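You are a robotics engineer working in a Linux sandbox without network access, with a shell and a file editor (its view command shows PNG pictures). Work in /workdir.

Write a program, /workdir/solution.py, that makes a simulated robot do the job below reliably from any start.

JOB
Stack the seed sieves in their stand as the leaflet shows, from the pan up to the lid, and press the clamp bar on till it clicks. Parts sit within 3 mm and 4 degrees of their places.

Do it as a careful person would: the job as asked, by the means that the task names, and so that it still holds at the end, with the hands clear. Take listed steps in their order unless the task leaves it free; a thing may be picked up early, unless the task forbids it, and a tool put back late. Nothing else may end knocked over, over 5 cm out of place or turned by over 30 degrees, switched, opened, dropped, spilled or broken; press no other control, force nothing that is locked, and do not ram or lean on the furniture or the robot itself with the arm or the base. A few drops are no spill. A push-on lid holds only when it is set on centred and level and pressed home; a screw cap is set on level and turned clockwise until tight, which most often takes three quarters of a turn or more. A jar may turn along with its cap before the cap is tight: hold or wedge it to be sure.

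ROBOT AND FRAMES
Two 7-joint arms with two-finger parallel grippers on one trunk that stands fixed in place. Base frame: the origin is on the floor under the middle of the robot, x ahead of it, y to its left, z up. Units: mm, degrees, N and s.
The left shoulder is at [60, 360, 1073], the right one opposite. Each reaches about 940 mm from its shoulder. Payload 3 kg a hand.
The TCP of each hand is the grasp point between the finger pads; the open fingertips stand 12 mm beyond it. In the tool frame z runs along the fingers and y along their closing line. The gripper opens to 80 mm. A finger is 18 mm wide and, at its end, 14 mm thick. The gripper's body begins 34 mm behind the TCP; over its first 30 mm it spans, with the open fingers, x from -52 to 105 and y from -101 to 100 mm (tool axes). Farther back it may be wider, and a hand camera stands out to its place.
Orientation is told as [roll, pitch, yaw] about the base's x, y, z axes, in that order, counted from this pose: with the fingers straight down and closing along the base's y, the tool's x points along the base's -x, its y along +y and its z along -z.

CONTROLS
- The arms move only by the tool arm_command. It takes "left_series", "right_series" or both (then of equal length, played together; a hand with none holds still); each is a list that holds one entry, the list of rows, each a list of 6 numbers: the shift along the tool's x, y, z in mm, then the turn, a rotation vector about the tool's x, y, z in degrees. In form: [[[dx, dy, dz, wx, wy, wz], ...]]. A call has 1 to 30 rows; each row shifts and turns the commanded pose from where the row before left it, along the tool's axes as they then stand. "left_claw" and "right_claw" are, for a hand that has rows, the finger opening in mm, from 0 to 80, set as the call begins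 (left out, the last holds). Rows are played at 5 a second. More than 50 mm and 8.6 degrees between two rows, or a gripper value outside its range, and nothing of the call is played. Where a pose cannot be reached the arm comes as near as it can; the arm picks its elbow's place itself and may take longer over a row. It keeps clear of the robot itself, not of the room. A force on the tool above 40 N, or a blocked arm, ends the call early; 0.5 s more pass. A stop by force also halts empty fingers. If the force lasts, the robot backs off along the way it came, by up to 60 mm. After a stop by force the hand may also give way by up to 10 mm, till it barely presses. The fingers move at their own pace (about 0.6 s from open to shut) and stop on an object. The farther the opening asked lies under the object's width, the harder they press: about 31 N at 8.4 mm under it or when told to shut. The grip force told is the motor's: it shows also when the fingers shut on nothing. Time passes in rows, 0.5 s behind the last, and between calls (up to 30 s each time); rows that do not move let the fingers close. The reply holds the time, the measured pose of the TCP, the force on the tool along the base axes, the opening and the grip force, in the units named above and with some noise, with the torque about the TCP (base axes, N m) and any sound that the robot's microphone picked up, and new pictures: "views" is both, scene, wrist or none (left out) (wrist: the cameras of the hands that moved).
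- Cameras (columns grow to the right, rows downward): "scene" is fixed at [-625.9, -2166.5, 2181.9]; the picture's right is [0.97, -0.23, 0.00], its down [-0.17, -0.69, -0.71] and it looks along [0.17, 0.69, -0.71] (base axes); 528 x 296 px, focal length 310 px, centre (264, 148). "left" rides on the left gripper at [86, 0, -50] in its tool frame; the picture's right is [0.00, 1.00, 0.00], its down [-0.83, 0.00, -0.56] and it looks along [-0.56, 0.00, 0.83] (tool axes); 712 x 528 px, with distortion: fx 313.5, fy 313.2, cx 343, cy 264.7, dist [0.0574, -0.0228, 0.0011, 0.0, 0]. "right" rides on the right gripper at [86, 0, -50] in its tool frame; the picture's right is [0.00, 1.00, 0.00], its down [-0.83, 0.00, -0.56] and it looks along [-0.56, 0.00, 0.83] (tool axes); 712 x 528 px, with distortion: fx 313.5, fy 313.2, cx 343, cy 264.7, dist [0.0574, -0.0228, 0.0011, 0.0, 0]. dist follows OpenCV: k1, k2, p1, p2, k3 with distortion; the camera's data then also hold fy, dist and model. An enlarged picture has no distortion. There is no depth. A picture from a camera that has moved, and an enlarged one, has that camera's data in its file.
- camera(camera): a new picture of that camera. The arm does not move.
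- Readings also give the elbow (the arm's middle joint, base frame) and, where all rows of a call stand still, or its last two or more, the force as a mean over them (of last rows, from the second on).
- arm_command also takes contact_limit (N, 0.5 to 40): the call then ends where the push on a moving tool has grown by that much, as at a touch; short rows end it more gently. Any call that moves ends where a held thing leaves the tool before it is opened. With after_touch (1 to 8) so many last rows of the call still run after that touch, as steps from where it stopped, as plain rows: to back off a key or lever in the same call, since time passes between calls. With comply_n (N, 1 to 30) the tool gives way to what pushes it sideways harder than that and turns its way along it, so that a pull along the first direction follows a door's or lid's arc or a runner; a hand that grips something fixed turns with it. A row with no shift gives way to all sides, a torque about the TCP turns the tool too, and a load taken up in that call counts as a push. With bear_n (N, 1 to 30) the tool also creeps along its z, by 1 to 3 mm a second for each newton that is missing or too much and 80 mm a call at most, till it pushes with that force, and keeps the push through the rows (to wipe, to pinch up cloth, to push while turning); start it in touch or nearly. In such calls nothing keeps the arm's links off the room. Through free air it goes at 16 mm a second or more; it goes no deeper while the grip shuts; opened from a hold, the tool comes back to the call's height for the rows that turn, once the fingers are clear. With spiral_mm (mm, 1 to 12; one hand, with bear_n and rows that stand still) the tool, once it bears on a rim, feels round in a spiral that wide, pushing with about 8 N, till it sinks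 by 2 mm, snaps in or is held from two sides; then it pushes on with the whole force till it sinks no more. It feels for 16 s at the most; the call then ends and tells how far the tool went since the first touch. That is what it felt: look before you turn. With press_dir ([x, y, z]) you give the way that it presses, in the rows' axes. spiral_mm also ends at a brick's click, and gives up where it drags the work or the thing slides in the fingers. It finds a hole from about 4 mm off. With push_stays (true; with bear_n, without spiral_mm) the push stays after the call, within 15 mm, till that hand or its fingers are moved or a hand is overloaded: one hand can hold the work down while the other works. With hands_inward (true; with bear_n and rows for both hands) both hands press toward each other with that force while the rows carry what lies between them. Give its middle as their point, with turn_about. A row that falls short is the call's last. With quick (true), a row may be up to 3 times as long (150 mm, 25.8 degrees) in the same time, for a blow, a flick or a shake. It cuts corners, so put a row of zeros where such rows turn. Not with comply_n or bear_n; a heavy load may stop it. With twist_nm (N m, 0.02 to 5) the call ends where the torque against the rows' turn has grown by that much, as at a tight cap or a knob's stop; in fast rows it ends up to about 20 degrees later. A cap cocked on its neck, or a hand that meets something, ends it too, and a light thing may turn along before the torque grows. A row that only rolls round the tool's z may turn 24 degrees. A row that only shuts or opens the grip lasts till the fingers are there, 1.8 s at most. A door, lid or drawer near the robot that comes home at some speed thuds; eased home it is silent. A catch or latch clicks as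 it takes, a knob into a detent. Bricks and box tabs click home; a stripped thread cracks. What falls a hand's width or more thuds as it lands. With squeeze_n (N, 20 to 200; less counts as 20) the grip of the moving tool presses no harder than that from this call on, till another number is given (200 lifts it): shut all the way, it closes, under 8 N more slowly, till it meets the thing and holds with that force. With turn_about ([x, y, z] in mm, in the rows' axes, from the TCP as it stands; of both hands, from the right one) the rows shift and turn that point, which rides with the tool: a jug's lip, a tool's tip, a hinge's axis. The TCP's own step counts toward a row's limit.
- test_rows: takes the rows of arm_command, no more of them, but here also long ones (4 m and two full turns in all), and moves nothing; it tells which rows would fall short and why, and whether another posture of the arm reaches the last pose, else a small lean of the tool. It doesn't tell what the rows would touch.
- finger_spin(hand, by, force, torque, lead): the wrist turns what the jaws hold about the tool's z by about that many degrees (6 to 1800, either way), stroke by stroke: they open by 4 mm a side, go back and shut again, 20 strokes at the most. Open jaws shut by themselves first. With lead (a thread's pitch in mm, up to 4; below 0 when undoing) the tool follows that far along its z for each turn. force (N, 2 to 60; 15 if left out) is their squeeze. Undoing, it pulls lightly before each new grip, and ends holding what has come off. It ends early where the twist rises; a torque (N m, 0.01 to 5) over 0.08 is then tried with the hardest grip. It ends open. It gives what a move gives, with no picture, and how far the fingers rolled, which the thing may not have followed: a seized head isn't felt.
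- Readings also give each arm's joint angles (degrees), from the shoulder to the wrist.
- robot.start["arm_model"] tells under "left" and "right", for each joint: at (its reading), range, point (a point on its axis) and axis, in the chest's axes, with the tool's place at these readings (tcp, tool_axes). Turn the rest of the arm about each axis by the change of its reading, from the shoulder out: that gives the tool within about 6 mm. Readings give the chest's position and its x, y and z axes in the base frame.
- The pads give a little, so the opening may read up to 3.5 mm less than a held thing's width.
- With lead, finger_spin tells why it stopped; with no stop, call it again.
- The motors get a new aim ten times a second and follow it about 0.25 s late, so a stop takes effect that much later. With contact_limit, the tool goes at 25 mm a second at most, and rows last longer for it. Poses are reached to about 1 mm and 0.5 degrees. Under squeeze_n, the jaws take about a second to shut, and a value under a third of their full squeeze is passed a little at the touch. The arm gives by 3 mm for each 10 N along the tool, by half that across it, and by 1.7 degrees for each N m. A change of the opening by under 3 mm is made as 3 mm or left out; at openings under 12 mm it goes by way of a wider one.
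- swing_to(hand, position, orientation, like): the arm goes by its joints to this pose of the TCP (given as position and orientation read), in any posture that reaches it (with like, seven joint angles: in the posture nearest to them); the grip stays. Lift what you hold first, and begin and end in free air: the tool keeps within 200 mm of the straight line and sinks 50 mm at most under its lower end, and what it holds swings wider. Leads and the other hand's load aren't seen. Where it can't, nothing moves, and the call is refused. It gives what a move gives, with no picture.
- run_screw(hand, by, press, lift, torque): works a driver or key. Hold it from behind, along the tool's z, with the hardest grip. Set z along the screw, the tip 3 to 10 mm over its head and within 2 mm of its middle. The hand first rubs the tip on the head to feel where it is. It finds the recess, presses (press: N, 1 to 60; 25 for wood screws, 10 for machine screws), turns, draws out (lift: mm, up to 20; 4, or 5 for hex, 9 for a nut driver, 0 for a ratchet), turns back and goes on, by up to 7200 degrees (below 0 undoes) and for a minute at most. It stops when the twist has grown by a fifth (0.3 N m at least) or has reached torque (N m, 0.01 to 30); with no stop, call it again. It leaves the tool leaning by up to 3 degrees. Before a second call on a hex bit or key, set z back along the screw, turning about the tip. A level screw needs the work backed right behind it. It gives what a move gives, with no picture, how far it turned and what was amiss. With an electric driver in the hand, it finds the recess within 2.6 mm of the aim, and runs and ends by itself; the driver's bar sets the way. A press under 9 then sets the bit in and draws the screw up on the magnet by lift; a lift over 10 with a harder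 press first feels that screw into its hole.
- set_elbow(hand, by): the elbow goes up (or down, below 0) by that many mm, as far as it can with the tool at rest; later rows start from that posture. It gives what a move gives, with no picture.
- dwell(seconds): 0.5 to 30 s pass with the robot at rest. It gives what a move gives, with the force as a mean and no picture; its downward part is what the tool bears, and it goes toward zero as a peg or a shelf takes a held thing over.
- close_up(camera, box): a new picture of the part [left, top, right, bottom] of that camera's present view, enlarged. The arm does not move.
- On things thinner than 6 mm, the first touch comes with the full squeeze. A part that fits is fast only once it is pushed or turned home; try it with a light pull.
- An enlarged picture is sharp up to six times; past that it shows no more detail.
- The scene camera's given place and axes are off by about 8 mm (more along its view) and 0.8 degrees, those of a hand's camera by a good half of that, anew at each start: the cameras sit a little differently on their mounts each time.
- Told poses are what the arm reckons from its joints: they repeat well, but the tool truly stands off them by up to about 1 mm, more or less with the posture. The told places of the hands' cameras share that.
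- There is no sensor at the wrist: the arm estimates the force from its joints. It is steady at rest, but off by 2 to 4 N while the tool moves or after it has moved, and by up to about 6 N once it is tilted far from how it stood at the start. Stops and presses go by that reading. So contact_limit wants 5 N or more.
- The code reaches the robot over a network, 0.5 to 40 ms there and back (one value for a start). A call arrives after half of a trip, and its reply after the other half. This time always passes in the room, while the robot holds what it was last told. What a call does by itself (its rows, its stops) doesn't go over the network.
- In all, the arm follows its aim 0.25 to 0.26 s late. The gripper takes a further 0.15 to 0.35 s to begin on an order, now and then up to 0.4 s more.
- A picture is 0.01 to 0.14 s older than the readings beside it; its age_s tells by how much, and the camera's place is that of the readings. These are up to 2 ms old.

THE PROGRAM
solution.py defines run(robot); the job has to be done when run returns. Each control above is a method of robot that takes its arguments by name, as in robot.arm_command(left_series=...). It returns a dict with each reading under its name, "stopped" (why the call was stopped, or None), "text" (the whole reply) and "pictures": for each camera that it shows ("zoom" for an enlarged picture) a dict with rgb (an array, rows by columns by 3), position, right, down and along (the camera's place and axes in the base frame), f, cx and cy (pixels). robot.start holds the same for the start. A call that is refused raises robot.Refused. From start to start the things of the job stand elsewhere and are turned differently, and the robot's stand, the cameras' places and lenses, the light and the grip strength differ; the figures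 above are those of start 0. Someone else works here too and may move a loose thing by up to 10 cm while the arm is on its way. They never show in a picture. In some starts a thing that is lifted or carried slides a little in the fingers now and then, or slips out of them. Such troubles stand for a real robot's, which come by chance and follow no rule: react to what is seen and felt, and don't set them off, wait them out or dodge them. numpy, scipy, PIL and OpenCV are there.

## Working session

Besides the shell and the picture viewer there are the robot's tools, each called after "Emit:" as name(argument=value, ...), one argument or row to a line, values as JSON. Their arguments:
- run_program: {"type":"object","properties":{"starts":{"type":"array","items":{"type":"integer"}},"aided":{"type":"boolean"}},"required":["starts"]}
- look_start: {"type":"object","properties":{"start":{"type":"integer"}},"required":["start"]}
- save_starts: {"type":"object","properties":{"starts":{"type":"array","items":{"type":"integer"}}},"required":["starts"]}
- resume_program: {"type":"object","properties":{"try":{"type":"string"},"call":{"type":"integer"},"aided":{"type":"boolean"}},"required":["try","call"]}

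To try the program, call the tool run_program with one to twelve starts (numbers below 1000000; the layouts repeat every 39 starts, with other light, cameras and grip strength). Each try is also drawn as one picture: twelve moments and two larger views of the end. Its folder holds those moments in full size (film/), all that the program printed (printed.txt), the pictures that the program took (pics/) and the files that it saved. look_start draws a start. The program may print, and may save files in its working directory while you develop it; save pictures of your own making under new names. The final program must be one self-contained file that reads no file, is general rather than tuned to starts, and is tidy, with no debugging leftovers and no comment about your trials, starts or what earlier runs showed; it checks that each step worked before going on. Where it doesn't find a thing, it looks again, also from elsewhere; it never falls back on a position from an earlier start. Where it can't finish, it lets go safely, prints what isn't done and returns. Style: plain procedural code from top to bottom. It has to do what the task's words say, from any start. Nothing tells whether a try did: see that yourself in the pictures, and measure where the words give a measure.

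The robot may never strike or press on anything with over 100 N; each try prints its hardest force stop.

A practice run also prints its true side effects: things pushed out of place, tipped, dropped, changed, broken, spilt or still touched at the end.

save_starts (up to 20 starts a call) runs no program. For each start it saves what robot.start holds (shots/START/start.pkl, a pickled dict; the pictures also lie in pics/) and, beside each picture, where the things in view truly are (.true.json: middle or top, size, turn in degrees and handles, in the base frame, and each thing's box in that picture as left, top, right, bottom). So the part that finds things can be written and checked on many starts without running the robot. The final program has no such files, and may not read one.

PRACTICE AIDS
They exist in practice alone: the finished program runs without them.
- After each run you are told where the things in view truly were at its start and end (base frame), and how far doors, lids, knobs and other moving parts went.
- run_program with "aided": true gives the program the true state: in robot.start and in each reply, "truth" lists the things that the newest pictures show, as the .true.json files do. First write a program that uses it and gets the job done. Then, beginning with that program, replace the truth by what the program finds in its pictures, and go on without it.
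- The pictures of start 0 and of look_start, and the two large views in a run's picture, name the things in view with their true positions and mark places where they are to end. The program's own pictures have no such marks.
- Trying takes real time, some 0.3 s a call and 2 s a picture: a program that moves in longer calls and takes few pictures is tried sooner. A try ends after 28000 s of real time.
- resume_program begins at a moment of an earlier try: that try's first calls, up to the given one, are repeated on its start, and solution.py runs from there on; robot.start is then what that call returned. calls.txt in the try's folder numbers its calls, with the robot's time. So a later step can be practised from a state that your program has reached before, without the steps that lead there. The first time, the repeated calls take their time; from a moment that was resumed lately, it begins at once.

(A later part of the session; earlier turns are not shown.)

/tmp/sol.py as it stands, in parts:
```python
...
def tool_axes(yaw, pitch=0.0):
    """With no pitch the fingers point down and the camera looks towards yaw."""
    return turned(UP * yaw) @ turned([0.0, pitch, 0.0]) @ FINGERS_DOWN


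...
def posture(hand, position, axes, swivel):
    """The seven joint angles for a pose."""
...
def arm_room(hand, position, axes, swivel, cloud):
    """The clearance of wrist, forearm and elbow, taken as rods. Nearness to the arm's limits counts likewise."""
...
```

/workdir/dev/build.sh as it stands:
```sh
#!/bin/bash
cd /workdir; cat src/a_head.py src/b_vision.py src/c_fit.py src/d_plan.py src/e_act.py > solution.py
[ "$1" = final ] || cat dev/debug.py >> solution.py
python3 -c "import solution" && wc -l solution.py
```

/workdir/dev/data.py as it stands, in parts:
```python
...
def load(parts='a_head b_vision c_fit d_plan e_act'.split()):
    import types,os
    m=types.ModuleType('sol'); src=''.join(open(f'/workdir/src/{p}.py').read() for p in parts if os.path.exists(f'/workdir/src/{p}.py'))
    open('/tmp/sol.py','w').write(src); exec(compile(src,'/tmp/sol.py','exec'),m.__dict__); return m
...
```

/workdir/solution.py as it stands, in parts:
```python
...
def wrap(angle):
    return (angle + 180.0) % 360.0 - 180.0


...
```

```bash
cd /workdir && awk '($1>160 && $1<245)||($1>300 && $1<366)' runs/027_start179/log.txt | grep -v '   fit\|label\|picture\|^ *[0-9.]*     [a-z]* {' | cut -c1-260; echo; awk '($1>370 && $1<440)' runs/027_start176/log.txt | grep -v 'picture\|^ *[0-9.]*     [a-z]* {' | sed 's/ elbow.*//' | cut -c1-200
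```

```text
 160.8       #79 l 3  -> [434.4 -93.5 844.4] [0.2 0.4 -32.8] F [0.0 0.0 -1.8] w 72.00   elbow (200 198 1320)
 161.9 SEATED pan {centre=[434.9 -93.3 752.6] yaw=None}
 161.9 !! not seated blue None
 161.9 PLAN blue {merit=12.44 hand=left yaw=388.00 pitch=0.00 point=[630.0 -12.0 764.0] put=327.56 opening=72.00} 0.09
 161.9       #82 l 8  -> [435.5 -92.7 1039.3] [-0.3 0.7 -32.8] F [-0.4 -0.8 -1.6] w 72.00   elbow (145 262 1373)
 166.2       #83 swing l -> [630.3 -11.6 1040.1] [0.3 0.3 27.9] J (33 25 0 88 0 67 61) w 72.00   elbow (235 246 1324)
 167.9       #84 l 4  -> [629.5 -12.8 985.1] [-0.2 -0.3 27.9] F [-0.8 0.0 0.4] w 72.00   elbow (243 240 1315)
 169.2       #85 l 4 {contact_limit=9.00} -> [630.7 -12.6 830.0] [-0.2 -0.3 28.4] F [0.9 -0.2 0.1] w 72.00   elbow (285 212 1259)
 175.9 TIPPED blue [613.7 -16.2 769.2] up [9.5 3.1 0.1] merit 0.93 raised 0.00 1 err[-12.3 -3.2 38.2] true yaw -71.0 tilt 90
 175.9 PLAN blue {hand=left yaw=200.00 pitch=-20.00 point=[630.9 -10.4 774.0] rest=([326.2 -301.4 765.0] 200.00 55.00) opening=72.00} 0.36
 175.9       #87 l 9  -> [631.8 -11.6 1039.5] [0.2 0.1 28.3] F [-0.2 -1.6 -1.5] w 72.00   elbow (236 246 1324)
 179.1       #88 swing l -> [630.8 -10.7 1040.3] [-0.1 -20.1 -160.0] J (27 35 2 71 14 87 -133) w 72.00   elbow (280 244 1285)
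 184.4       #89 l 4  -> [631.1 -10.1 984.5] [-0.1 -20.1 -159.9] F [0.0 0.7 1.5] w 72.00   elbow (286 241 1276)
 185.7       #90 l 4 {contact_limit=9.00} -> [631.0 -10.4 839.3] [0.0 -19.8 -160.0] F [0.6 -0.9 1.3] w 72.00   elbow (313 225 1228)
 192.0 TIPPED blue [614.2 -16.3 769.7] up [9.5 3.3 -0.1] merit 0.88 raised 0.00 2 err[-11.8 -3.3 38.7] true yaw -71.0 tilt 90
 192.0 PLAN blue {hand=left yaw=200.00 pitch=-20.00 point=[631.4 -10.4 774.2] rest=([326.2 -301.4 765.3] 200.00 55.00) opening=72.00} 0.38
 192.0       #92 l 1 {contact_limit=9.00} -> [631.7 -10.9 799.7] [0.1 -19.8 -160.0] F [-1.0 -0.6 0.5] w 72.00   elbow (323 220 1207)
 195.5       #93 l 1 {contact_limit=9.00} -> [631.9 -10.3 774.5] [0.2 -20.3 -160.0] F [-0.6 -1.3 1.6] w 72.00   elbow (330 219 1192)
 197.1       #94 l 1 {left_claw=0.00} -> [631.7 -10.4 774.4] [0.1 -20.3 -160.0] F [-0.7 -1.2 1.5] w 57.80   elbow (329 219 1192)
 198.7       #95 l 11  -> [630.8 -10.5 1039.8] [0.0 -20.3 -160.0] F [-1.4 -2.0 -1.2] w 57.80   elbow (282 247 1284)
 201.4 REFUSED swing_to it found no way there; nothing moved
 201.4       #97 l 21  -> [142.3 -193.6 1039.0] [0.0 -20.2 -159.9] F [-1.4 -1.0 -1.4] w 57.80   elbow (91 265 1384)
 206.1       #98 l 3  -> [142.1 -193.8 1039.5] [-0.1 -6.7 -160.2] F [-1.3 -1.5 -0.6] w 57.80   elbow (86 262 1383)
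 207.2 REFUSED swing_to it found no way there; nothing moved
 207.2       #100 l 9  -> [267.7 -267.4 1040.6] [0.4 35.4 -158.9] F [-1.9 -0.4 -0.2] w 57.80   elbow (118 156 1321)
 209.1       #101 l 6  -> [267.6 -267.3 1040.7] [0.3 35.3 -159.0] F [-1.9 -0.3 -0.2] w 57.80   elbow (118 156 1321)
 209.8       #102 l 6  -> [267.6 -267.3 1040.6] [0.3 35.3 -159.0] F [-1.9 -0.4 -0.2] w 57.80   elbow (118 156 1321)
 210.6       #103 l 6  -> [267.6 -267.3 1040.6] [0.3 35.3 -159.0] F [-1.9 -0.3 -0.2] w 57.80   elbow (118 156 1321)
 211.3       #104 l 6  -> [267.6 -267.3 1040.6] [0.3 35.3 -159.0] F [-2.0 -0.2 -0.2] w 57.80   elbow (118 156 1321)
 212.0 !! set_down the hand did not get there
 212.0 !! next_move the hand did not get there
 212.0       #105 swing l -> [631.6 -10.1 1040.3] [-0.2 -20.2 -160.1] J (27 35 3 71 13 88 -133) w 57.80   elbow (281 245 1284)
 214.6       #106 l 4  -> [631.8 -11.2 984.6] [0.3 -20.2 -159.8] F [0.5 -0.7 0.5] w 57.80   elbow (287 242 1276)
 215.9       #107 l 5 {contact_limit=9.00} -> [630.9 -10.0 792.1] [-0.3 -20.3 -159.6] F [0.2 -1.4 1.2] w 57.80   elbow (326 221 1202)
 224.2       #108 l 15 {contact_limit=6.00} -> [631.3 -10.1 774.2] [0.2 -20.3 -160.3] F [0.1 -1.5 2.7] w 57.80 stopped in row 15 (left hand): the force on the tool changed by as much as was asked; the   elbow (328 216 1193)
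 227.9 touch_down left -0.20
 227.9       #109 l 1 {left_claw=72.00} -> [631.3 -10.1 774.1] [0.2 -20.3 -160.3] F [0.1 -1.6 2.4] w 71.80   elbow (328 216 1193)
 228.8       #110 l 3  -> [630.9 -9.7 840.1] [0.1 -20.3 -160.2] F [-0.6 -0.5 -0.8] w 71.80   elbow (315 226 1228)
 229.9       #111 l 8  -> [631.4 -10.3 1040.6] [0.2 -20.3 -160.3] F [-0.8 -2.4 -0.2] w 71.80   elbow (282 246 1284)
 232.2       #112 swing l -> [419.6 100.0 1130.1] [0.2 21.8 -9.9] J (34 -7 -1 116 8 92 21) w 71.80   elbow (96 339 1397)
 236.5       #113 l 1 {left_claw=80.00} -> [419.6 100.0 1130.1] [0.2 21.8 -9.9] F [0.9 -2.0 0.1] w 79.80   elbow (96 339 1397)
 237.4       #115 swing l -> [600.0 170.5 1099.5] [0.2 12.1 -100.1] J (28 4 -6 109 -12 70 -73) w 79.80   elbow (157 317 1382)
 240.4       #117 swing l -> [740.1 79.8 1090.1] [-0.1 22.0 170.0] J (22 22 1 92 -8 44 -162) w 79.80   elbow (240 285 1335)
 243.3       #119 swing l -> [539.9 350.4 1299.7] [0.1 -0.2 -89.8] J (2 -12 -1 98 0 94 -88) w 79.80   elbow (74 361 1399)
 302.4 TIPPED blue [612.4 -13.3 769.2] up [9.5 3.2 0.1] merit 0.93 raised 0.00 1 err[-12.6 -3.3 36.2] true yaw -71.0 tilt 90
 302.4 PLAN blue {hand=left yaw=200.00 pitch=-25.00 point=[630.0 -7.3 773.8] rest=([628.6 -86.2 763.2] 110.00 55.00) opening=72.00} 0.46
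 302.4       #144 l 9  -> [634.2 -9.8 1039.7] [-0.1 -0.2 3.0] F [-1.2 -0.8 -0.1] w 71.80   elbow (236 247 1324)
 305.9       #145 swing l -> [630.2 -7.4 1039.9] [-0.3 -24.9 -159.8] J (26 38 3 67 16 92 -134) w 71.80   elbow (292 245 1272)
 310.5       #146 l 4  -> [629.8 -7.9 985.3] [0.2 -24.9 -160.0] F [-0.9 -0.8 0.6] w 71.80   elbow (296 244 1267)
 311.9       #147 l 4 {contact_limit=9.00} -> [629.4 -7.7 839.4] [0.2 -24.9 -160.0] F [-0.2 -1.4 0.7] w 71.80   elbow (321 228 1218)
 318.2 TIPPED blue [612.8 -13.3 769.2] up [9.5 3.2 -0.0] merit 0.87 raised 0.00 2 err[-12.2 -3.3 36.2] true yaw -71.0 tilt 90
 318.2 PLAN blue {hand=left yaw=200.00 pitch=-20.00 point=[630.1 -7.4 773.9] rest=([628.6 -86.2 765.1] 110.00 55.00) opening=72.00} 0.47
 318.2       #149 l 9  -> [630.6 -7.4 1039.3] [0.0 -25.0 -160.2] F [0.6 -0.8 -1.0] w 71.80   elbow (292 245 1272)
 322.3       #150 swing l -> [630.4 -6.9 1040.2] [-0.2 -20.2 -160.1] J (27 35 2 72 14 87 -134) w 71.80   elbow (279 245 1286)
 323.2       #151 l 4  -> [630.1 -7.9 985.3] [0.2 -19.7 -159.7] F [0.5 0.0 2.2] w 71.80   elbow (283 243 1281)
 324.5       #152 l 5 {contact_limit=9.00} -> [629.8 -7.6 798.6] [0.2 -20.3 -160.3] F [-0.9 -0.8 2.0] w 71.80   elbow (323 222 1209)
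 332.5       #153 l 1 {contact_limit=9.00} -> [629.9 -7.4 774.1] [0.1 -19.8 -160.2] F [-0.1 -1.7 0.7] w 71.80   elbow (328 219 1195)
 334.0       #154 l 1 {left_claw=0.00} -> [630.2 -7.7 773.5] [-0.2 -19.8 -160.1] F [-2.1 -1.8 1.2] w 57.50   elbow (328 219 1194)
 335.6       #155 l 11  -> [630.0 -6.6 1039.5] [-0.3 -19.9 -160.1] F [-0.1 -1.9 -1.8] w 57.50   elbow (278 246 1288)
 338.3 REFUSED swing_to it found no way there; nothing moved
 338.3       #157 l 5  -> [547.8 85.2 1040.1] [0.4 -19.8 -160.3] F [-0.4 -1.3 0.6] w 57.50   elbow (192 301 1366)
 339.8       #158 l 12  -> [548.1 85.0 1040.3] [-0.2 0.1 110.2] F [1.1 -1.0 0.1] w 57.50   elbow (281 483 1280)
 344.8 REFUSED swing_to it found no way there; nothing moved
 344.8       #160 l 8  -> [628.7 -86.0 1039.9] [0.2 54.7 110.0] F [-1.8 1.4 -2.6] w 57.50   elbow (360 454 1160)
 346.9       #161 l 4  -> [628.4 -86.1 984.0] [0.0 55.2 109.8] F [-2.7 0.0 -0.8] w 57.50   elbow (368 447 1139)
 348.2       #162 l 5 {contact_limit=9.00} -> [628.2 -85.9 783.4] [0.3 54.8 110.5] F [-2.2 -0.5 -1.4] w 57.50   elbow (382 401 1040)
 356.7       #163 l 15 {contact_limit=6.00} -> [630.2 -89.9 772.9] [-0.3 55.4 109.9] F [-2.9 2.2 -2.0] w 57.50 stopped in row 14 (left hand): the arm was blocked (forearm on something outside); the com  elbow (384 387 1041)
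 360.0       #164 l 9 {contact_limit=6.00} -> [630.3 -91.2 775.4] [-0.3 55.9 109.9] F [-2.0 0.7 -2.3] w 57.50 stopped in row 5 (left hand): the arm was blocked (forearm on something outside); the comm  elbow (384 386 1041)
 361.4 touch_down left 10.29
 361.4       #165 l 1 {left_claw=72.00} -> [629.2 -92.4 776.6] [-0.3 56.1 109.9] F [-1.3 0.1 -1.3] w 72.50   elbow (384 386 1041)
 362.5       #166 l 3  -> [629.5 -90.6 839.2] [-0.3 55.8 110.0] F [-2.6 0.6 -1.2] w 72.50   elbow (384 402 1085)
 363.6       #167 l 9  -> [631.1 -91.1 1040.9] [0.3 55.6 110.5] F [-2.7 -0.4 -0.8] w 72.50   elbow (359 444 1174)
 365.9       #168 swing l -> [420.1 100.5 1130.5] [-0.1 21.8 -10.1] J (26 -7 6 116 9 92 20) w 72.50   elbow (93 335 1397)

 374.4    fit yellow [525.6 -60.1 835.1] moved [0.0 0.5 0.4] yaw -46.10 tilt [-0.0 0.2] q 0.88 err[-0.4 0.9 1.1] true yaw 179.0 tilt 0
 374.4    fit yellow [525.6 -60.2 835.1] moved [0.1 0.4 4.4] yaw -46.10 tilt [-0.1 0.2] q 0.88 err[-0.4 0.8 1.1] true yaw 179.0 tilt 0
 374.4    fit yellow [525.9 -60.7 827.0] moved [0.4 -0.1 0.4] yaw -46.10 tilt [0.2 -0.1] q 0.06 err[-0.1 0.3 -7.0] true yaw 179.0 tilt 0
 374.4    fit yellow [526.2 -61.4 823.5] moved [0.7 -0.9 0.8] yaw -46.10 tilt [0.8 -0.7] q 0.08 err[0.2 -0.4 -10.5] true yaw 179.0 tilt 0
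 374.4    fit yellow [525.5 -60.0 835.2] moved [-0.1 0.6 -3.5] yaw -46.10 tilt [-0.0 0.2] q 0.89 err[-0.5 1.0 1.2] true yaw 179.0 tilt 0
 374.4    label 135.00 sharp 6.422 this (135.00 4.89)
 374.4    held {name=yellow centre=[0.1 0.9 23.8] opening=72.00 label=135.00 sharpness=6.42 seen=True} err[-0.4 0.9 1.1] true yaw 179.0 tilt 0
 374.4    fit base [526.2 -59.8 738.2] moved [0.4 0.3 -1.8] yaw -0.58 tilt [-0.0 -0.0] q 0.91 err[0.2 0.2 -1.8] true yaw 179.0 tilt 0
 374.4    fit green [526.7 -60.4 795.3] moved [1.0 -1.0 -0.7] yaw 0.00 tilt [-0.0 0.0] q 0.77 err[-0.3 0.6 -0.7] true yaw 180.0 tilt 0
 374.4    aim [525.7 -59.4 817.0] err[-0.3 0.6 77.0] true yaw 179.0 tilt 0 consensus err[-0.2 -0.1 0.0] true yaw 179.0 tilt 0
 374.4       #155 r 1 {contact_limit=9.00} -> [524.9 -59.9 850.4] [0.1 1.1 -45.6] F [-0.3 -1.0 0.3] w 57.80  
 375.5       #156 r 1 {contact_limit=9.00} -> [526.1 -60.2 850.6] [-0.1 0.6 -45.6] F [-0.7 0.2 -0.1] w 57.80  
 376.2       #157 r 1 {contact_limit=9.00} -> [525.2 -61.0 851.6] [-0.1 0.6 -45.6] F [-0.3 0.5 -0.9] w 57.80  
 377.0       #158 r 1 {contact_limit=9.00} -> [524.8 -59.9 850.2] [0.1 1.1 -45.6] F [1.6 -0.2 -0.6] w 57.80  
 377.7       #159 r 9 {contact_limit=6.00} -> [525.7 -60.8 841.3] [0.0 0.9 -45.7] F [0.1 0.5 0.6] w 57.80 stopped in row 9 (right hand): the force on the tool changed by as much as was asked; the  
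 380.2 touch_down left 0.49
 380.2       #160 r 1 {right_claw=72.00} -> [525.7 -60.8 841.3] [0.0 0.9 -45.7] F [0.0 0.4 0.2] w 71.80  
 381.3       #161 r 3  -> [525.7 -60.9 907.1] [0.1 0.9 -45.7] F [1.0 -0.4 -0.2] w 71.80  
 382.4    fit base [525.9 -59.9 738.5] moved [0.1 0.2 -1.5] yaw -0.67 tilt [-0.0 -0.0] q 0.72 err[-0.1 0.1 -1.5] true yaw 179.0 tilt 0
 382.4    fit yellow [526.2 -60.3 816.9] moved [0.6 -0.7 -0.1] yaw -0.63 tilt [0.4 -0.0] q 0.95 err[-0.8 0.7 -0.1] true yaw 180.0 tilt 0
 382.4    label 89.00 sharp 0.605 this (89.00 0.60)
 382.4 SEATED yellow {centre=[526.2 -60.3 816.9] yaw=None label=89.00 sharpness=0.60}
 382.4 PLAN orange {merit=12.57 hand=right yaw=153.00 pitch=0.00 point=[671.6 87.2 764.0] put=224.37 opening=72.00} 0.07
 382.4       #163 r 6  -> [525.7 -60.4 1039.1] [0.0 0.9 -45.7] F [0.3 0.4 -0.4] w 71.80  
 384.5       #164 swing r -> [657.3 76.2 1040.2] [0.0 0.0 153.0] J (34 38 4 68 -2 74 -116) w 71.80  
 389.8       #165 r 4  -> [671.2 87.5 985.3] [0.0 0.1 153.0] F [0.8 0.2 -0.4] w 71.80  
 391.1       #166 r 4 {contact_limit=9.00} -> [671.6 88.2 829.5] [0.0 0.1 152.9] F [1.0 0.0 0.5] w 71.80  
 397.8 ANY orange [670.4 86.5 738.4] up [-0.0 0.0 10.0] merit 0.95 raised 0.00 1 err[-0.6 -0.5 -1.6] true yaw 110.0 tilt 0
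 397.8    fit orange [670.4 86.5 738.4] moved [-1.2 -0.7 -1.6] yaw 0.00 tilt [-0.0 0.0] q 0.83 err[-0.6 -0.5 -1.6] true yaw 110.0 tilt 0
 397.8    fit orange [670.4 86.8 738.4] moved [0.1 0.2 0.0] yaw 0.00 tilt [-0.0 0.0] q 0.83 err[-0.6 -0.2 -1.6] true yaw 110.0 tilt 0
 397.8    label 21.00 sharp 0.557 this (21.00 0.55)
 397.8 refine orange {centre=[670.4 86.8 740.0] yaw=None label=21.00 sharpness=0.56} [1.5 2.5 2.7 0.2 0.5 -0.0]
 397.8 PLAN orange {merit=12.58 hand=right yaw=156.00 pitch=0.00 point=[670.4 86.8 764.0] put=224.37 opening=72.00} 0.09
 397.8       #168 r 1 {contact_limit=9.00} -> [670.0 86.5 789.1] [0.2 -0.1 156.1] F [0.3 -0.2 -0.4] w 71.80  
 400.3       #169 r 1 {contact_limit=9.00} -> [670.6 86.7 764.4] [0.2 -0.1 156.1] F [1.6 -0.5 1.4] w 71.80  
 401.8    fit orange [671.4 86.4 740.5] moved [1.0 -0.4 0.5] yaw -0.00 tilt [0.0 -0.0] q 0.75 err[0.4 -0.6 0.5] true yaw 110.0 tilt 0
 401.8    fit orange [671.4 86.4 740.4] moved [0.0 -0.0 -0.1] yaw -0.00 tilt [0.0 -0.0] q 0.75 err[0.4 -0.6 0.4] true yaw 110.0 tilt 0
 401.8    label 21.00 sharp 4.756 this (21.00 4.62)
 401.8 refine orange {centre=[671.4 86.4 740.0] yaw=None label=21.00 sharpness=4.76} [1.5 2.4 2.7 0.1 0.5 -0.0]
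 401.8       #171 r 1 {right_claw=0.00} -> [670.7 86.6 764.5] [-0.2 0.0 156.0] F [-0.3 -1.9 -0.5] w 57.80  
 403.7    label 225.00 sharp 4.756 this (225.00 4.76)
 403.7       #172 r 12  -> [671.6 85.8 1038.8] [0.1 -0.2 156.0] F [1.8 0.5 -1.7] w 57.80  
 406.6       #173 swing r -> [525.1 -60.9 1040.1] [0.0 0.0 -135.8] J (29 3 3 120 0 57 -191) w 57.80  
 409.1       #174 r 4  -> [524.9 -60.6 984.7] [0.0 0.0 -135.7] F [0.6 0.5 0.9] w 57.80  
 410.4    fit orange [526.1 -59.8 961.4] moved [0.7 0.3 1.2] yaw -135.70 tilt [-0.7 -0.5] q 0.85 err[1.1 1.2 0.4] true yaw 178.0 tilt 0
 410.4    fit orange [526.1 -59.8 961.3] moved [0.7 0.3 5.1] yaw -135.70 tilt [-0.7 -0.4] q 0.85 err[1.1 1.2 0.3] true yaw 178.0 tilt 0
 410.4    fit orange [524.2 -60.1 953.5] moved [-1.2 0.0 1.3] yaw -135.70 tilt [-0.2 0.1] q 0.10 err[-0.8 0.9 -7.5] true yaw 178.0 tilt 0
 410.4    fit orange [526.5 -60.4 945.7] moved [1.1 -0.3 -2.5] yaw -135.70 tilt [-0.1 0.2] q 0.17 err[1.5 0.6 -15.3] true yaw 178.0 tilt 0
 410.4    fit orange [526.1 -59.8 961.4] moved [0.7 0.3 -2.8] yaw -135.70 tilt [-0.7 -0.4] q 0.83 err[1.1 1.2 0.4] true yaw 178.0 tilt 0
 410.4    label 224.00 sharp 6.439 this (224.00 5.20)
 410.4    held {name=orange centre=[1.4 0.3 23.3] opening=72.00 label=224.00 sharpness=6.44 seen=True} err[1.1 1.2 0.4] true yaw 178.0 tilt 0
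 410.4    fit base [525.5 -60.5 738.5] moved [-0.2 -0.3 -1.5] yaw -0.63 tilt [0.0 -0.0] q 0.82 err[-0.5 -0.5 -1.5] true yaw 179.0 tilt 0
 410.4       #176 r 3 {contact_limit=9.00} -> [524.9 -60.5 879.0] [-0.1 -0.5 -135.2] F [0.2 -0.7 -0.9] w 57.00  
 415.4    fit orange [526.2 -59.7 855.2] moved [0.3 0.1 -0.5] yaw -135.20 tilt [-0.6 -0.4] q 0.78 err[1.2 1.3 1.2] true yaw 169.0 tilt 0
 415.4    fit orange [526.3 -59.7 855.2] moved [0.4 0.1 3.6] yaw -135.20 tilt [-0.6 -0.5] q 0.77 err[1.3 1.3 1.2] true yaw 169.0 tilt 0
 415.4    fit orange [524.3 -59.5 847.8] moved [-1.6 0.3 0.1] yaw -135.20 tilt [-0.4 -0.3] q 0.07 err[-0.7 1.5 -6.2] true yaw 169.0 tilt 0
 415.4    fit orange [526.3 -60.2 843.2] moved [0.4 -0.3 -0.4] yaw -135.20 tilt [0.2 0.4] q 0.06 err[1.3 0.8 -10.8] true yaw 169.0 tilt 0
 415.4    fit orange [527.9 -58.6 858.1] moved [2.0 1.1 -1.6] yaw -135.20 tilt [-0.7 -0.6] q 0.31 err[2.9 2.4 4.1] true yaw 169.0 tilt 0
 415.4    label 215.00 sharp 5.654 this (215.00 6.93)
 415.4    held {name=orange centre=[1.7 0.4 23.8] opening=72.00 label=215.00 sharpness=5.65 seen=True} err[1.2 1.3 1.2] true yaw 169.0 tilt 0
 415.4    fit base [526.7 -60.1 738.7] moved [1.0 0.0 -1.3] yaw -0.70 tilt [0.0 -0.0] q 0.78 err[0.7 -0.1 -1.3] true yaw 179.0 tilt 0
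 415.4    fit yellow [526.4 -60.8 816.2] moved [-0.6 -1.0 -0.8] yaw 0.00 tilt [0.0 0.0] q 0.88 err[-0.6 0.2 -0.8] true yaw 180.0 tilt 0
 415.4    aim [527.0 -59.8 838.0] err[1.0 0.2 98.0] true yaw 179.0 tilt 0 consensus err[-0.2 -0.2 0.0] true yaw 179.0 tilt 0
 415.4 !! next_move the hand has no room to seat it
 415.4       #178 r 7  -> [525.8 -59.3 1040.3] [0.3 -1.0 -135.7] F [-0.7 -0.3 -1.0] w 57.00  
 417.6       #179 swing r -> [657.2 77.3 1040.3] [0.0 0.0 156.0] J (37 38 -2 67 1 74 -120) w 57.00  
 420.0       #180 r 4  -> [670.5 86.1 984.9] [0.0 0.1 156.1] F [1.0 0.2 0.3] w 57.00  
 421.5       #181 r 5 {contact_limit=9.00} -> [670.5 86.3 782.2] [0.0 0.1 156.1] F [0.8 -0.1 0.8] w 57.00  
 430.1       #182 r 15 {contact_limit=6.00} -> [671.2 86.9 764.5] [0.0 0.0 155.6] F [0.6 -0.4 1.3] w 57.00 stopped in row 15 (right hand): the force on the tool changed by as much as was asked; the 
 434.1 touch_down left 0.00
 434.1       #183 r 1 {right_claw=72.00} -> [670.4 86.7 764.5] [0.0 0.0 155.6] F [1.0 0.1 1.3] w 72.20  
 435.2       #184 r 3  -> [670.2 86.9 830.3] [-0.1 0.0 155.6] F [0.6 0.1 -0.5] w 72.20  
 436.4       #185 r 9  -> [671.3 86.8 1039.8] [0.2 -0.2 155.6] F [0.1 -0.4 -1.7] w 72.20  
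 438.7       #186 swing r -> [420.3 -99.8 1130.0] [-0.1 21.7 10.0] J (33 -7 -1 116 8 92 21) w 72.20  
```

```bash
cd /workdir && python3 - <<'EOF'
import sys; sys.path.insert(0,'dev')
from data import *
S=load(); np.set_printoptions(precision=0,suppress=True)
st=pickle.load(open('shots/0/start.pkl','rb'))
m=st['arm_model']['left']
print([j['range'] for j in m['joints']] if 'joints' in m else m)
for p,y,pi in [((326.2,-301.4,1040),200,55),((326.2,-301.4,765),200,55),((628.6,-86.2,1040),110,55),((628.6,-86.2,765),110,55),((630,-10,1040),200,-20),((623,104,1040),-24,-25),((431,109,1040),52,-25)]:
    for sw in (0,30):
        print(p,y,pi,sw,np.array(S.posture('left',np.array(p,float),S.tool_axes(y,pi),sw)), S.arm_room('left',np.array(p,float),S.tool_axes(y,pi),sw,np.zeros((1,3))))
EOF
grep -h -B12 REFUSED runs/025*/log.txt runs/018*/log.txt runs/016*/log.txt | grep 'PLAN\|REFUSED' | cut -c1-200 | head -30; grep -h -A3 REFUSED runs/025*/log.txt | cut -c1-200
```

```text
{'at': [8.54, 15.4, 5.52, 106.57, -1.73, 58.1, 14.8], 'range': [[-164.0, 164.0], [-99.0, 99.0], [-164.0, 164.0], [6.0, 174.0], [-164.0, 164.0], [-33.0, 179.0], [-209.0, 119.0]], 'point': [[60.0, 360.0, 0.0], [60.0, 360.0, 0.0], [143.0, 347.5, 304.7], [220.1, 327.9, 282.8], [578.1, 236.1, 150.0], [578.1, 236.1, 150.0], [663.2, 213.6, 43.0]], 'axis': [[0.0, 0.0, -1.0], [0.1485, 0.9889, 0.0], [-0.2626, 0.0394, -0.9641], [0.2396, 0.9705, -0.0256], [-0.8209, 0.2166, 0.5284], [0.2552, 0.9669, 0.0001], [-0.0001, -0.0001, 1.0]], 'slides': [False, False, False, False, False, False, False], 'tcp': [663.2, 213.6, -57.0], 'tool_axes': [[-1.0, -0.0003, -0.0001], [-0.0003, 1.0, 0.0001], [0.0001, 0.0001, -1.0]]}
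(326.2, -301.4, 1040) 200 55 0 [ 81.  38.   0.  75. -54.  85. -64.] 67.50115293167755
(326.2, -301.4, 1040) 200 55 30 [110.  46. -43.  78. -26.  73. -76.] 73.557065004832
(326.2, -301.4, 765) 200 55 0 [ 80.  64.  -0.  69. -58.  73. -49.] 51.858157642971946
(326.2, -301.4, 765) 200 55 30 [100.  69. -31.  71. -27.  62. -59.] 57.34674233937051
(628.6, -86.2, 1040) 110 55 0 [ 37.  20.   0. 107.  82.  27.  79.] 32.23067762115636
(628.6, -86.2, 1040) 110 55 30 [ 86.  34. -60. 107. 103.  49.  78.] 32.776240833451766
(628.6, -86.2, 765) 110 55 0 [ 36.  51.   0.  95. 116.  31.  40.] 38.36073915431473
(628.6, -86.2, 765) 110 55 30 [ 65.  58. -35.  98. 129.  49.  52.] 24.7851094398373
(630, -10, 1040) 200 -20 0 [  29.   35.    0.   72.   15.   87. -134.] 58.763664162421264
(630, -10, 1040) 200 -20 30 [  57.   43.  -45.   70.   41.   95. -146.] 54.318957317059926
(623, 104, 1040) -24 -25 0 [ 24.   5.  -0. 126.  -0.  24.   1.] 110.16013646857513
(623, 104, 1040) -24 -25 30 [103.  29. -82. 123.  50.  36. -33.] 103.68338540725632
(431, 109, 1040) 52 -25 0 [ 43. -13.  -0. 139. -29.  60. 111.] -103.66648865103537
(431, 109, 1040) 52 -25 30 [-24. -31.  63. 141.   3.  54.  86.] 25.17490853094921
 231.2 PLAN yellow {merit=17.21 hand=right yaw=232.00 pitch=50.00 point=[888.7 -73.7 767.5] put=212.00 spot=[360.0 120.0 740.0] opening=72.00} 6.20
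 246.2 REFUSED swing_to it found no way there; nothing moved
 253.3 REFUSED swing_to it found no way there; nothing moved
 219.7 PLAN yellow {merit=17.09 hand=right yaw=232.00 pitch=50.00 point=[888.4 -73.0 767.5] put=212.00 spot=[360.0 120.0 740.0]} 9.72
 238.0 REFUSED swing_to it found no way there; nothing moved
 246.2 REFUSED swing_to it found no way there; nothing moved
 246.2       #87 r 27  -> [267.3 163.4 1040.5] [-0.3 50.0 -128.1] F [0.0 -1.1 0.0] w 56.70   elbow (-8 -227 1363)
 252.1       #88 r 7  -> [267.6 161.8 1039.9] [-0.1 33.9 -134.4] F [-0.5 1.0 -0.2] w 56.70   elbow (64 -199 1357)
 253.3 REFUSED swing_to it found no way there; nothing moved
 253.3       #90 r 4  -> [348.6 113.6 1040.4] [0.0 49.9 -148.0] F [-2.7 -0.4 -0.2] w 56.70   elbow (0 -203 1353)
 254.7       #91 r 4  -> [349.0 112.5 984.9] [0.1 49.9 -147.9] F [-1.3 -1.0 -1.2] w 56.70   elbow (-44 -166 1314)
 256.0       #92 r 5 {contact_limit=9.00} -> [348.9 112.8 785.1] [0.1 49.9 -147.9] F [-0.7 0.1 -0.8] w 56.70   elbow (-95 -82 1144)
```

```bash
cd /workdir && sed -n '153,158p' runs/027_start179/calls.txt | cut -c1-200; dev/build.sh && cat >> solution.py <<'EOF'

def run(robot):
    def tryswing(hand, p, yaw, pitch):
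        p = np.array(p, float)
        try:
            r = robot.swing_to(hand=hand, position=p.tolist(), orientation=[0.0, float(pitch), float(wrap(yaw))], like=np.array(posture(hand, p, tool_axes(yaw, pitch), 0.0)).tolist())
            print('ok', hand, p, yaw, pitch, np.round(r[hand + '_joint angles']), np.round(r[hand + '_elbow']), r['stopped'])
        except robot.Refused as e:
            print('refused', hand, p, yaw, pitch, e)
    tryswing('left', (628.6, -86.2, 1040), 110, 55)
    tryswing('right', (500, -350, 1420), 90, 0)
    tryswing('left', (628.6, -86.2, 1040), 110, 55)
    tryswing('left', (630, -10, 1040), 200, -20)
    tryswing('left', (326.2, -301.4, 1040), 200, 55)
    tryswing('left', (630, -10, 1040), 200, -20)
    tryswing('left', (500, 350, 1420), -90, 0)
    tryswing('right', (349, 113, 1040), 212, 50)
    robot.camera(camera='scene')
EOF
```

```text
153 338.3 s arm_command
154 339.8 s arm_command
155 344.8 s arm_command
156 346.9 s arm_command
157 348.2 s arm_command
158 356.7 s arm_command
1385 solution.py
```

Emit:
resume_program(
  try="027_start179",
  call=155,
  aided=true,
)

```text
start 179: the program ran to its end; ended at 361 s after 9 calls; force stops 0; side effects: sv blue is still touched; picture: runs/028_start179/film.png
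truly, at the start (base frame, mm): sieve stand middle [433.0, -93.0, 832.0], turned -179.0 degrees; seed pan middle [291.0, 111.0, 753.0], turned 27.0 degrees; blue sieve middle [614.0, -3.0, 753.0], turned -40.0 degrees; green sieve middle [395.0, 60.0, 753.0], turned -52.0 degrees; yellow sieve middle [839.0, -101.0, 753.0], turned 15.0 degrees; orange sieve middle [738.0, 37.0, 753.0], turned -86.0 degrees; red sieve middle [570.0, 100.0, 753.0], turned 84.0 degrees; sieve lid middle [653.0, -111.0, 753.0], turned -159.0 degrees; clamp bar middle [482.0, 120.0, 746.0], turned -88.0 degrees; leaflet middle [667.0, -310.0, 873.0], turned -171.0 degrees
truly, at the end (base frame, mm): sieve stand middle [433.0, -93.0, 832.0], turned -179.0 degrees; seed pan middle [433.0, -94.0, 767.0], turned 24.0 degrees; blue sieve middle [629.0, -88.0, 1033.0], turned 128.0 degrees; green sieve middle [395.0, 60.0, 753.0], turned -52.0 degrees; yellow sieve middle [839.0, -101.0, 753.0], turned 15.0 degrees; orange sieve middle [738.0, 37.0, 753.0], turned -86.0 degrees; red sieve middle [566.0, 139.0, 753.0], turned 57.0 degrees; sieve lid middle [542.0, 69.0, 756.0], turned -165.0 degrees; clamp bar middle [482.0, 120.0, 746.0], turned -88.0 degrees; leaflet middle [667.0, -310.0, 873.0], turned -171.0 degrees
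ok left [ 628.6  -86.2 1040. ] 110 55 [ 35.  20.   3. 107.  83.  26.  76.] [ 212.  251. 1341.] None
ok right [ 500. -350. 1420.] 90 0 [  3.  -9.  -1.  76.  -0. 113. -88.] [  93. -360. 1398.] None
ok left [ 628.6  -86.2 1040. ] 110 55 [ 34.  20.   3. 107.  83.  26.  76.] [ 212.  251. 1341.] None
refused left [ 630.  -10. 1040.] 200 -20 it found no way there; nothing moved
refused left [ 326.2 -301.4 1040. ] 200 55 it found no way there; nothing moved
refused left [ 630.  -10. 1040.] 200 -20 it found no way there; nothing moved
refused left [ 500.  350. 1420.] -90 0 it found no way there; nothing moved
ok right [ 349.  113. 1040.] 212 50 [ 49.  -5.   7. 138. -91.  18. -72.] [  86. -314. 1395.] None
```

```bash
cd /workdir && awk 'length>120{print FILENAME":"FNR": "$0}' src/*.py
```

```text
src/a_head.py:30: GRIPS = {**{name: (24.0, 57.5, 72.0) for name in ["pan"] + SIEVES}, "lid": (25.0, 19.0, 45.0), "bar": (14.0, 21.5, 45.0)}
src/a_head.py:32: # The robot. The left hand's pieces are boxes in the tool frame: middle, half size, rounding about z. The right is mirrored.
src/b_vision.py:135:         scores.append(share(paper - 2 * bare, out < 0) * ramp(contrast, 0.1, 1.0) * ramp(share(table, out < 0), 0.3, 0.7))
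src/c_fit.py:29:         return ((points - eye) @ np.array([right, cross(ahead, right)]).T / ((points - eye) @ ahead)[:, None]).astype(np.float32)
src/c_fit.py:46:     """The edges of a thing in its own frame, as seen from eye. The shading of its rims counts only if it is known to be level."""
src/c_fit.py:84:         weight = np.sum((rgb[:, :-4] - rgb[:, 4:]) ** 2, -1) ** 2 * (np.abs(offsets - offsets[peak][:, None]) < 1.6) * (drop > 0)
src/c_fit.py:134:     """Fit a part that rests on the table, or on something up to a height. Unless upright fits well, many attitudes are tried."""
src/c_fit.py:140:         starts += [(20 * way, 0, 9, 1.1) for way in ways] + [((140 if name == "lid" else 90) * way, 0, 12, 1.0) for way in ways]
src/c_fit.py:148:             centre, axes, quality = fit(view, name, centre, axes, [8, 8, 8 if sway else 4, sway, sway, 4 * (name == "bar")])
src/d_plan.py:30:                                                    for x in (POST_OFFSET, -POST_OFFSET) for z in np.arange(POST_HEIGHT, 20, -16)]
src/d_plan.py:68:     return [-side * bearing(ahead), angle_about(shoulder_hinge, UP, upper), side * angle_about(upper, elbow_hinge, shoulder_hinge),
src/d_plan.py:70:             angle_about(wrist_hinge, forward, axes[:, 2]), wrap(side * angle_about(axes[:, 2], axes[:, 1], wrist_hinge) + 45) - 45]
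src/d_plan.py:78:     spare = min(ELBOW_OUT - abs(high_elbow[1]), UPPER_ARM + FOREARM - max(spans), spans[0] - 270, 150 - abs(angle_about(forward, wrist_hinge, elbow_hinge)),
src/d_plan.py:84:             (wrist + 80 * inward, wrist + 20 * inward - 220 * forward, 48), (elbow - 50 * elbow_hinge, elbow + 50 * elbow_hinge, 56)]
src/d_plan.py:89:         least = min(least, np.min(np.linalg.norm(tall - nearest, axis=1), initial=min(start[2], end[2]) - TABLE) - radius)
src/d_plan.py:185:     """All grips on a part, the upright ones first: (merit, hand, yaw, pitch, centre). The bar may be taken off its middle."""
src/d_plan.py:193:             yield (free - max(pitch, -2 * pitch) / 6 - np.linalg.norm(centre - place["centre"]) / 20 + (hand == job["hand"]) / 2
src/d_plan.py:213:             free = grip_room(name, hand, spot + turned(UP * turn) @ (centre - place["centre"]), take + turn, pitch, cloud)
src/d_plan.py:216:                 plans.append({"merit": after["merit"] + free / 3 - abs(turn) / 100 - len(plans) / 20, "hand": hand, "yaw": take,
src/d_plan.py:217:                               "pitch": pitch, "point": grip_point(name, centre, take, pitch), "put": take + turn, "spot": spot})
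src/d_plan.py:224:     """A way to take a part that is not level by its waist, turn it towards upright and lay it on an open spot, or None."""
src/d_plan.py:231:         if askew < (0.1 if least > LEAST_ROOM else 0.4) and (free := room(hand, point, yaw, pitch, opening, cloud)) >= least:
src/e_act.py:84:             reply = job["robot"].swing_to(hand=hand, position=position.tolist(), orientation=[0.0, float(pitch), float(wrap(yaw))],
src/e_act.py:112:         swivel = max(SWIVELS, key=lambda swivel: min(arm_room(hand, position, tool_axes(yaw, pitch), swivel, cloud), 2 * LEAST_ROOM))
src/e_act.py:131:     If one is missing, more places are looked from. If it stays so, or lies on the stand, its spot is marked as doubtful.
src/e_act.py:168:     job["places"][name] = place = dict(place, centre=np.append(fitted["centre"][:2], place["centre"][2]), yaw=fitted["yaw"])
src/e_act.py:182:         job["places"][name] = {"centre": centre, "yaw": bearing(axes[:, 0]) if name == "bar" else None, "axes": axes, "views": views}
src/e_act.py:195:     fits = [fit(view, name, position + tool @ (held["centre"] + UP * slide), tool @ held["axes"], slack) for slide in (0, 4, 8, 12, -4)]
src/e_act.py:217:     """A part's seat on the stand's axis, as a view shows it. The table's height tells the distance better than the outline."""
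src/e_act.py:286:         if last and last["hand"] == plan["hand"] and abs(wrap(last["yaw"] - plan["yaw"])) + abs(last["pitch"] - plan["pitch"]) < 20:
src/e_act.py:364:         if max(np.linalg.norm((goal[0] - position)[:2]), abs(wrap(now_yaw - yaw)) / 2, abs(now_pitch - goal[2]) / 2) < 2.5:
src/e_act.py:419:     """Look for a part on top of the stack, and tell whether it is there. It then counts as seated, or its place is noted."""
src/e_act.py:441:         return sum(5 * bool(own) + bool(direct_plan(trial, name, job["places"][name], own, obstacles(job, but=name), 2 * LEAST_ROOM))
src/e_act.py:448:     """Do the next thing that the part in turn needs, unless a later one has to be moved out of the stack's way first."""
```

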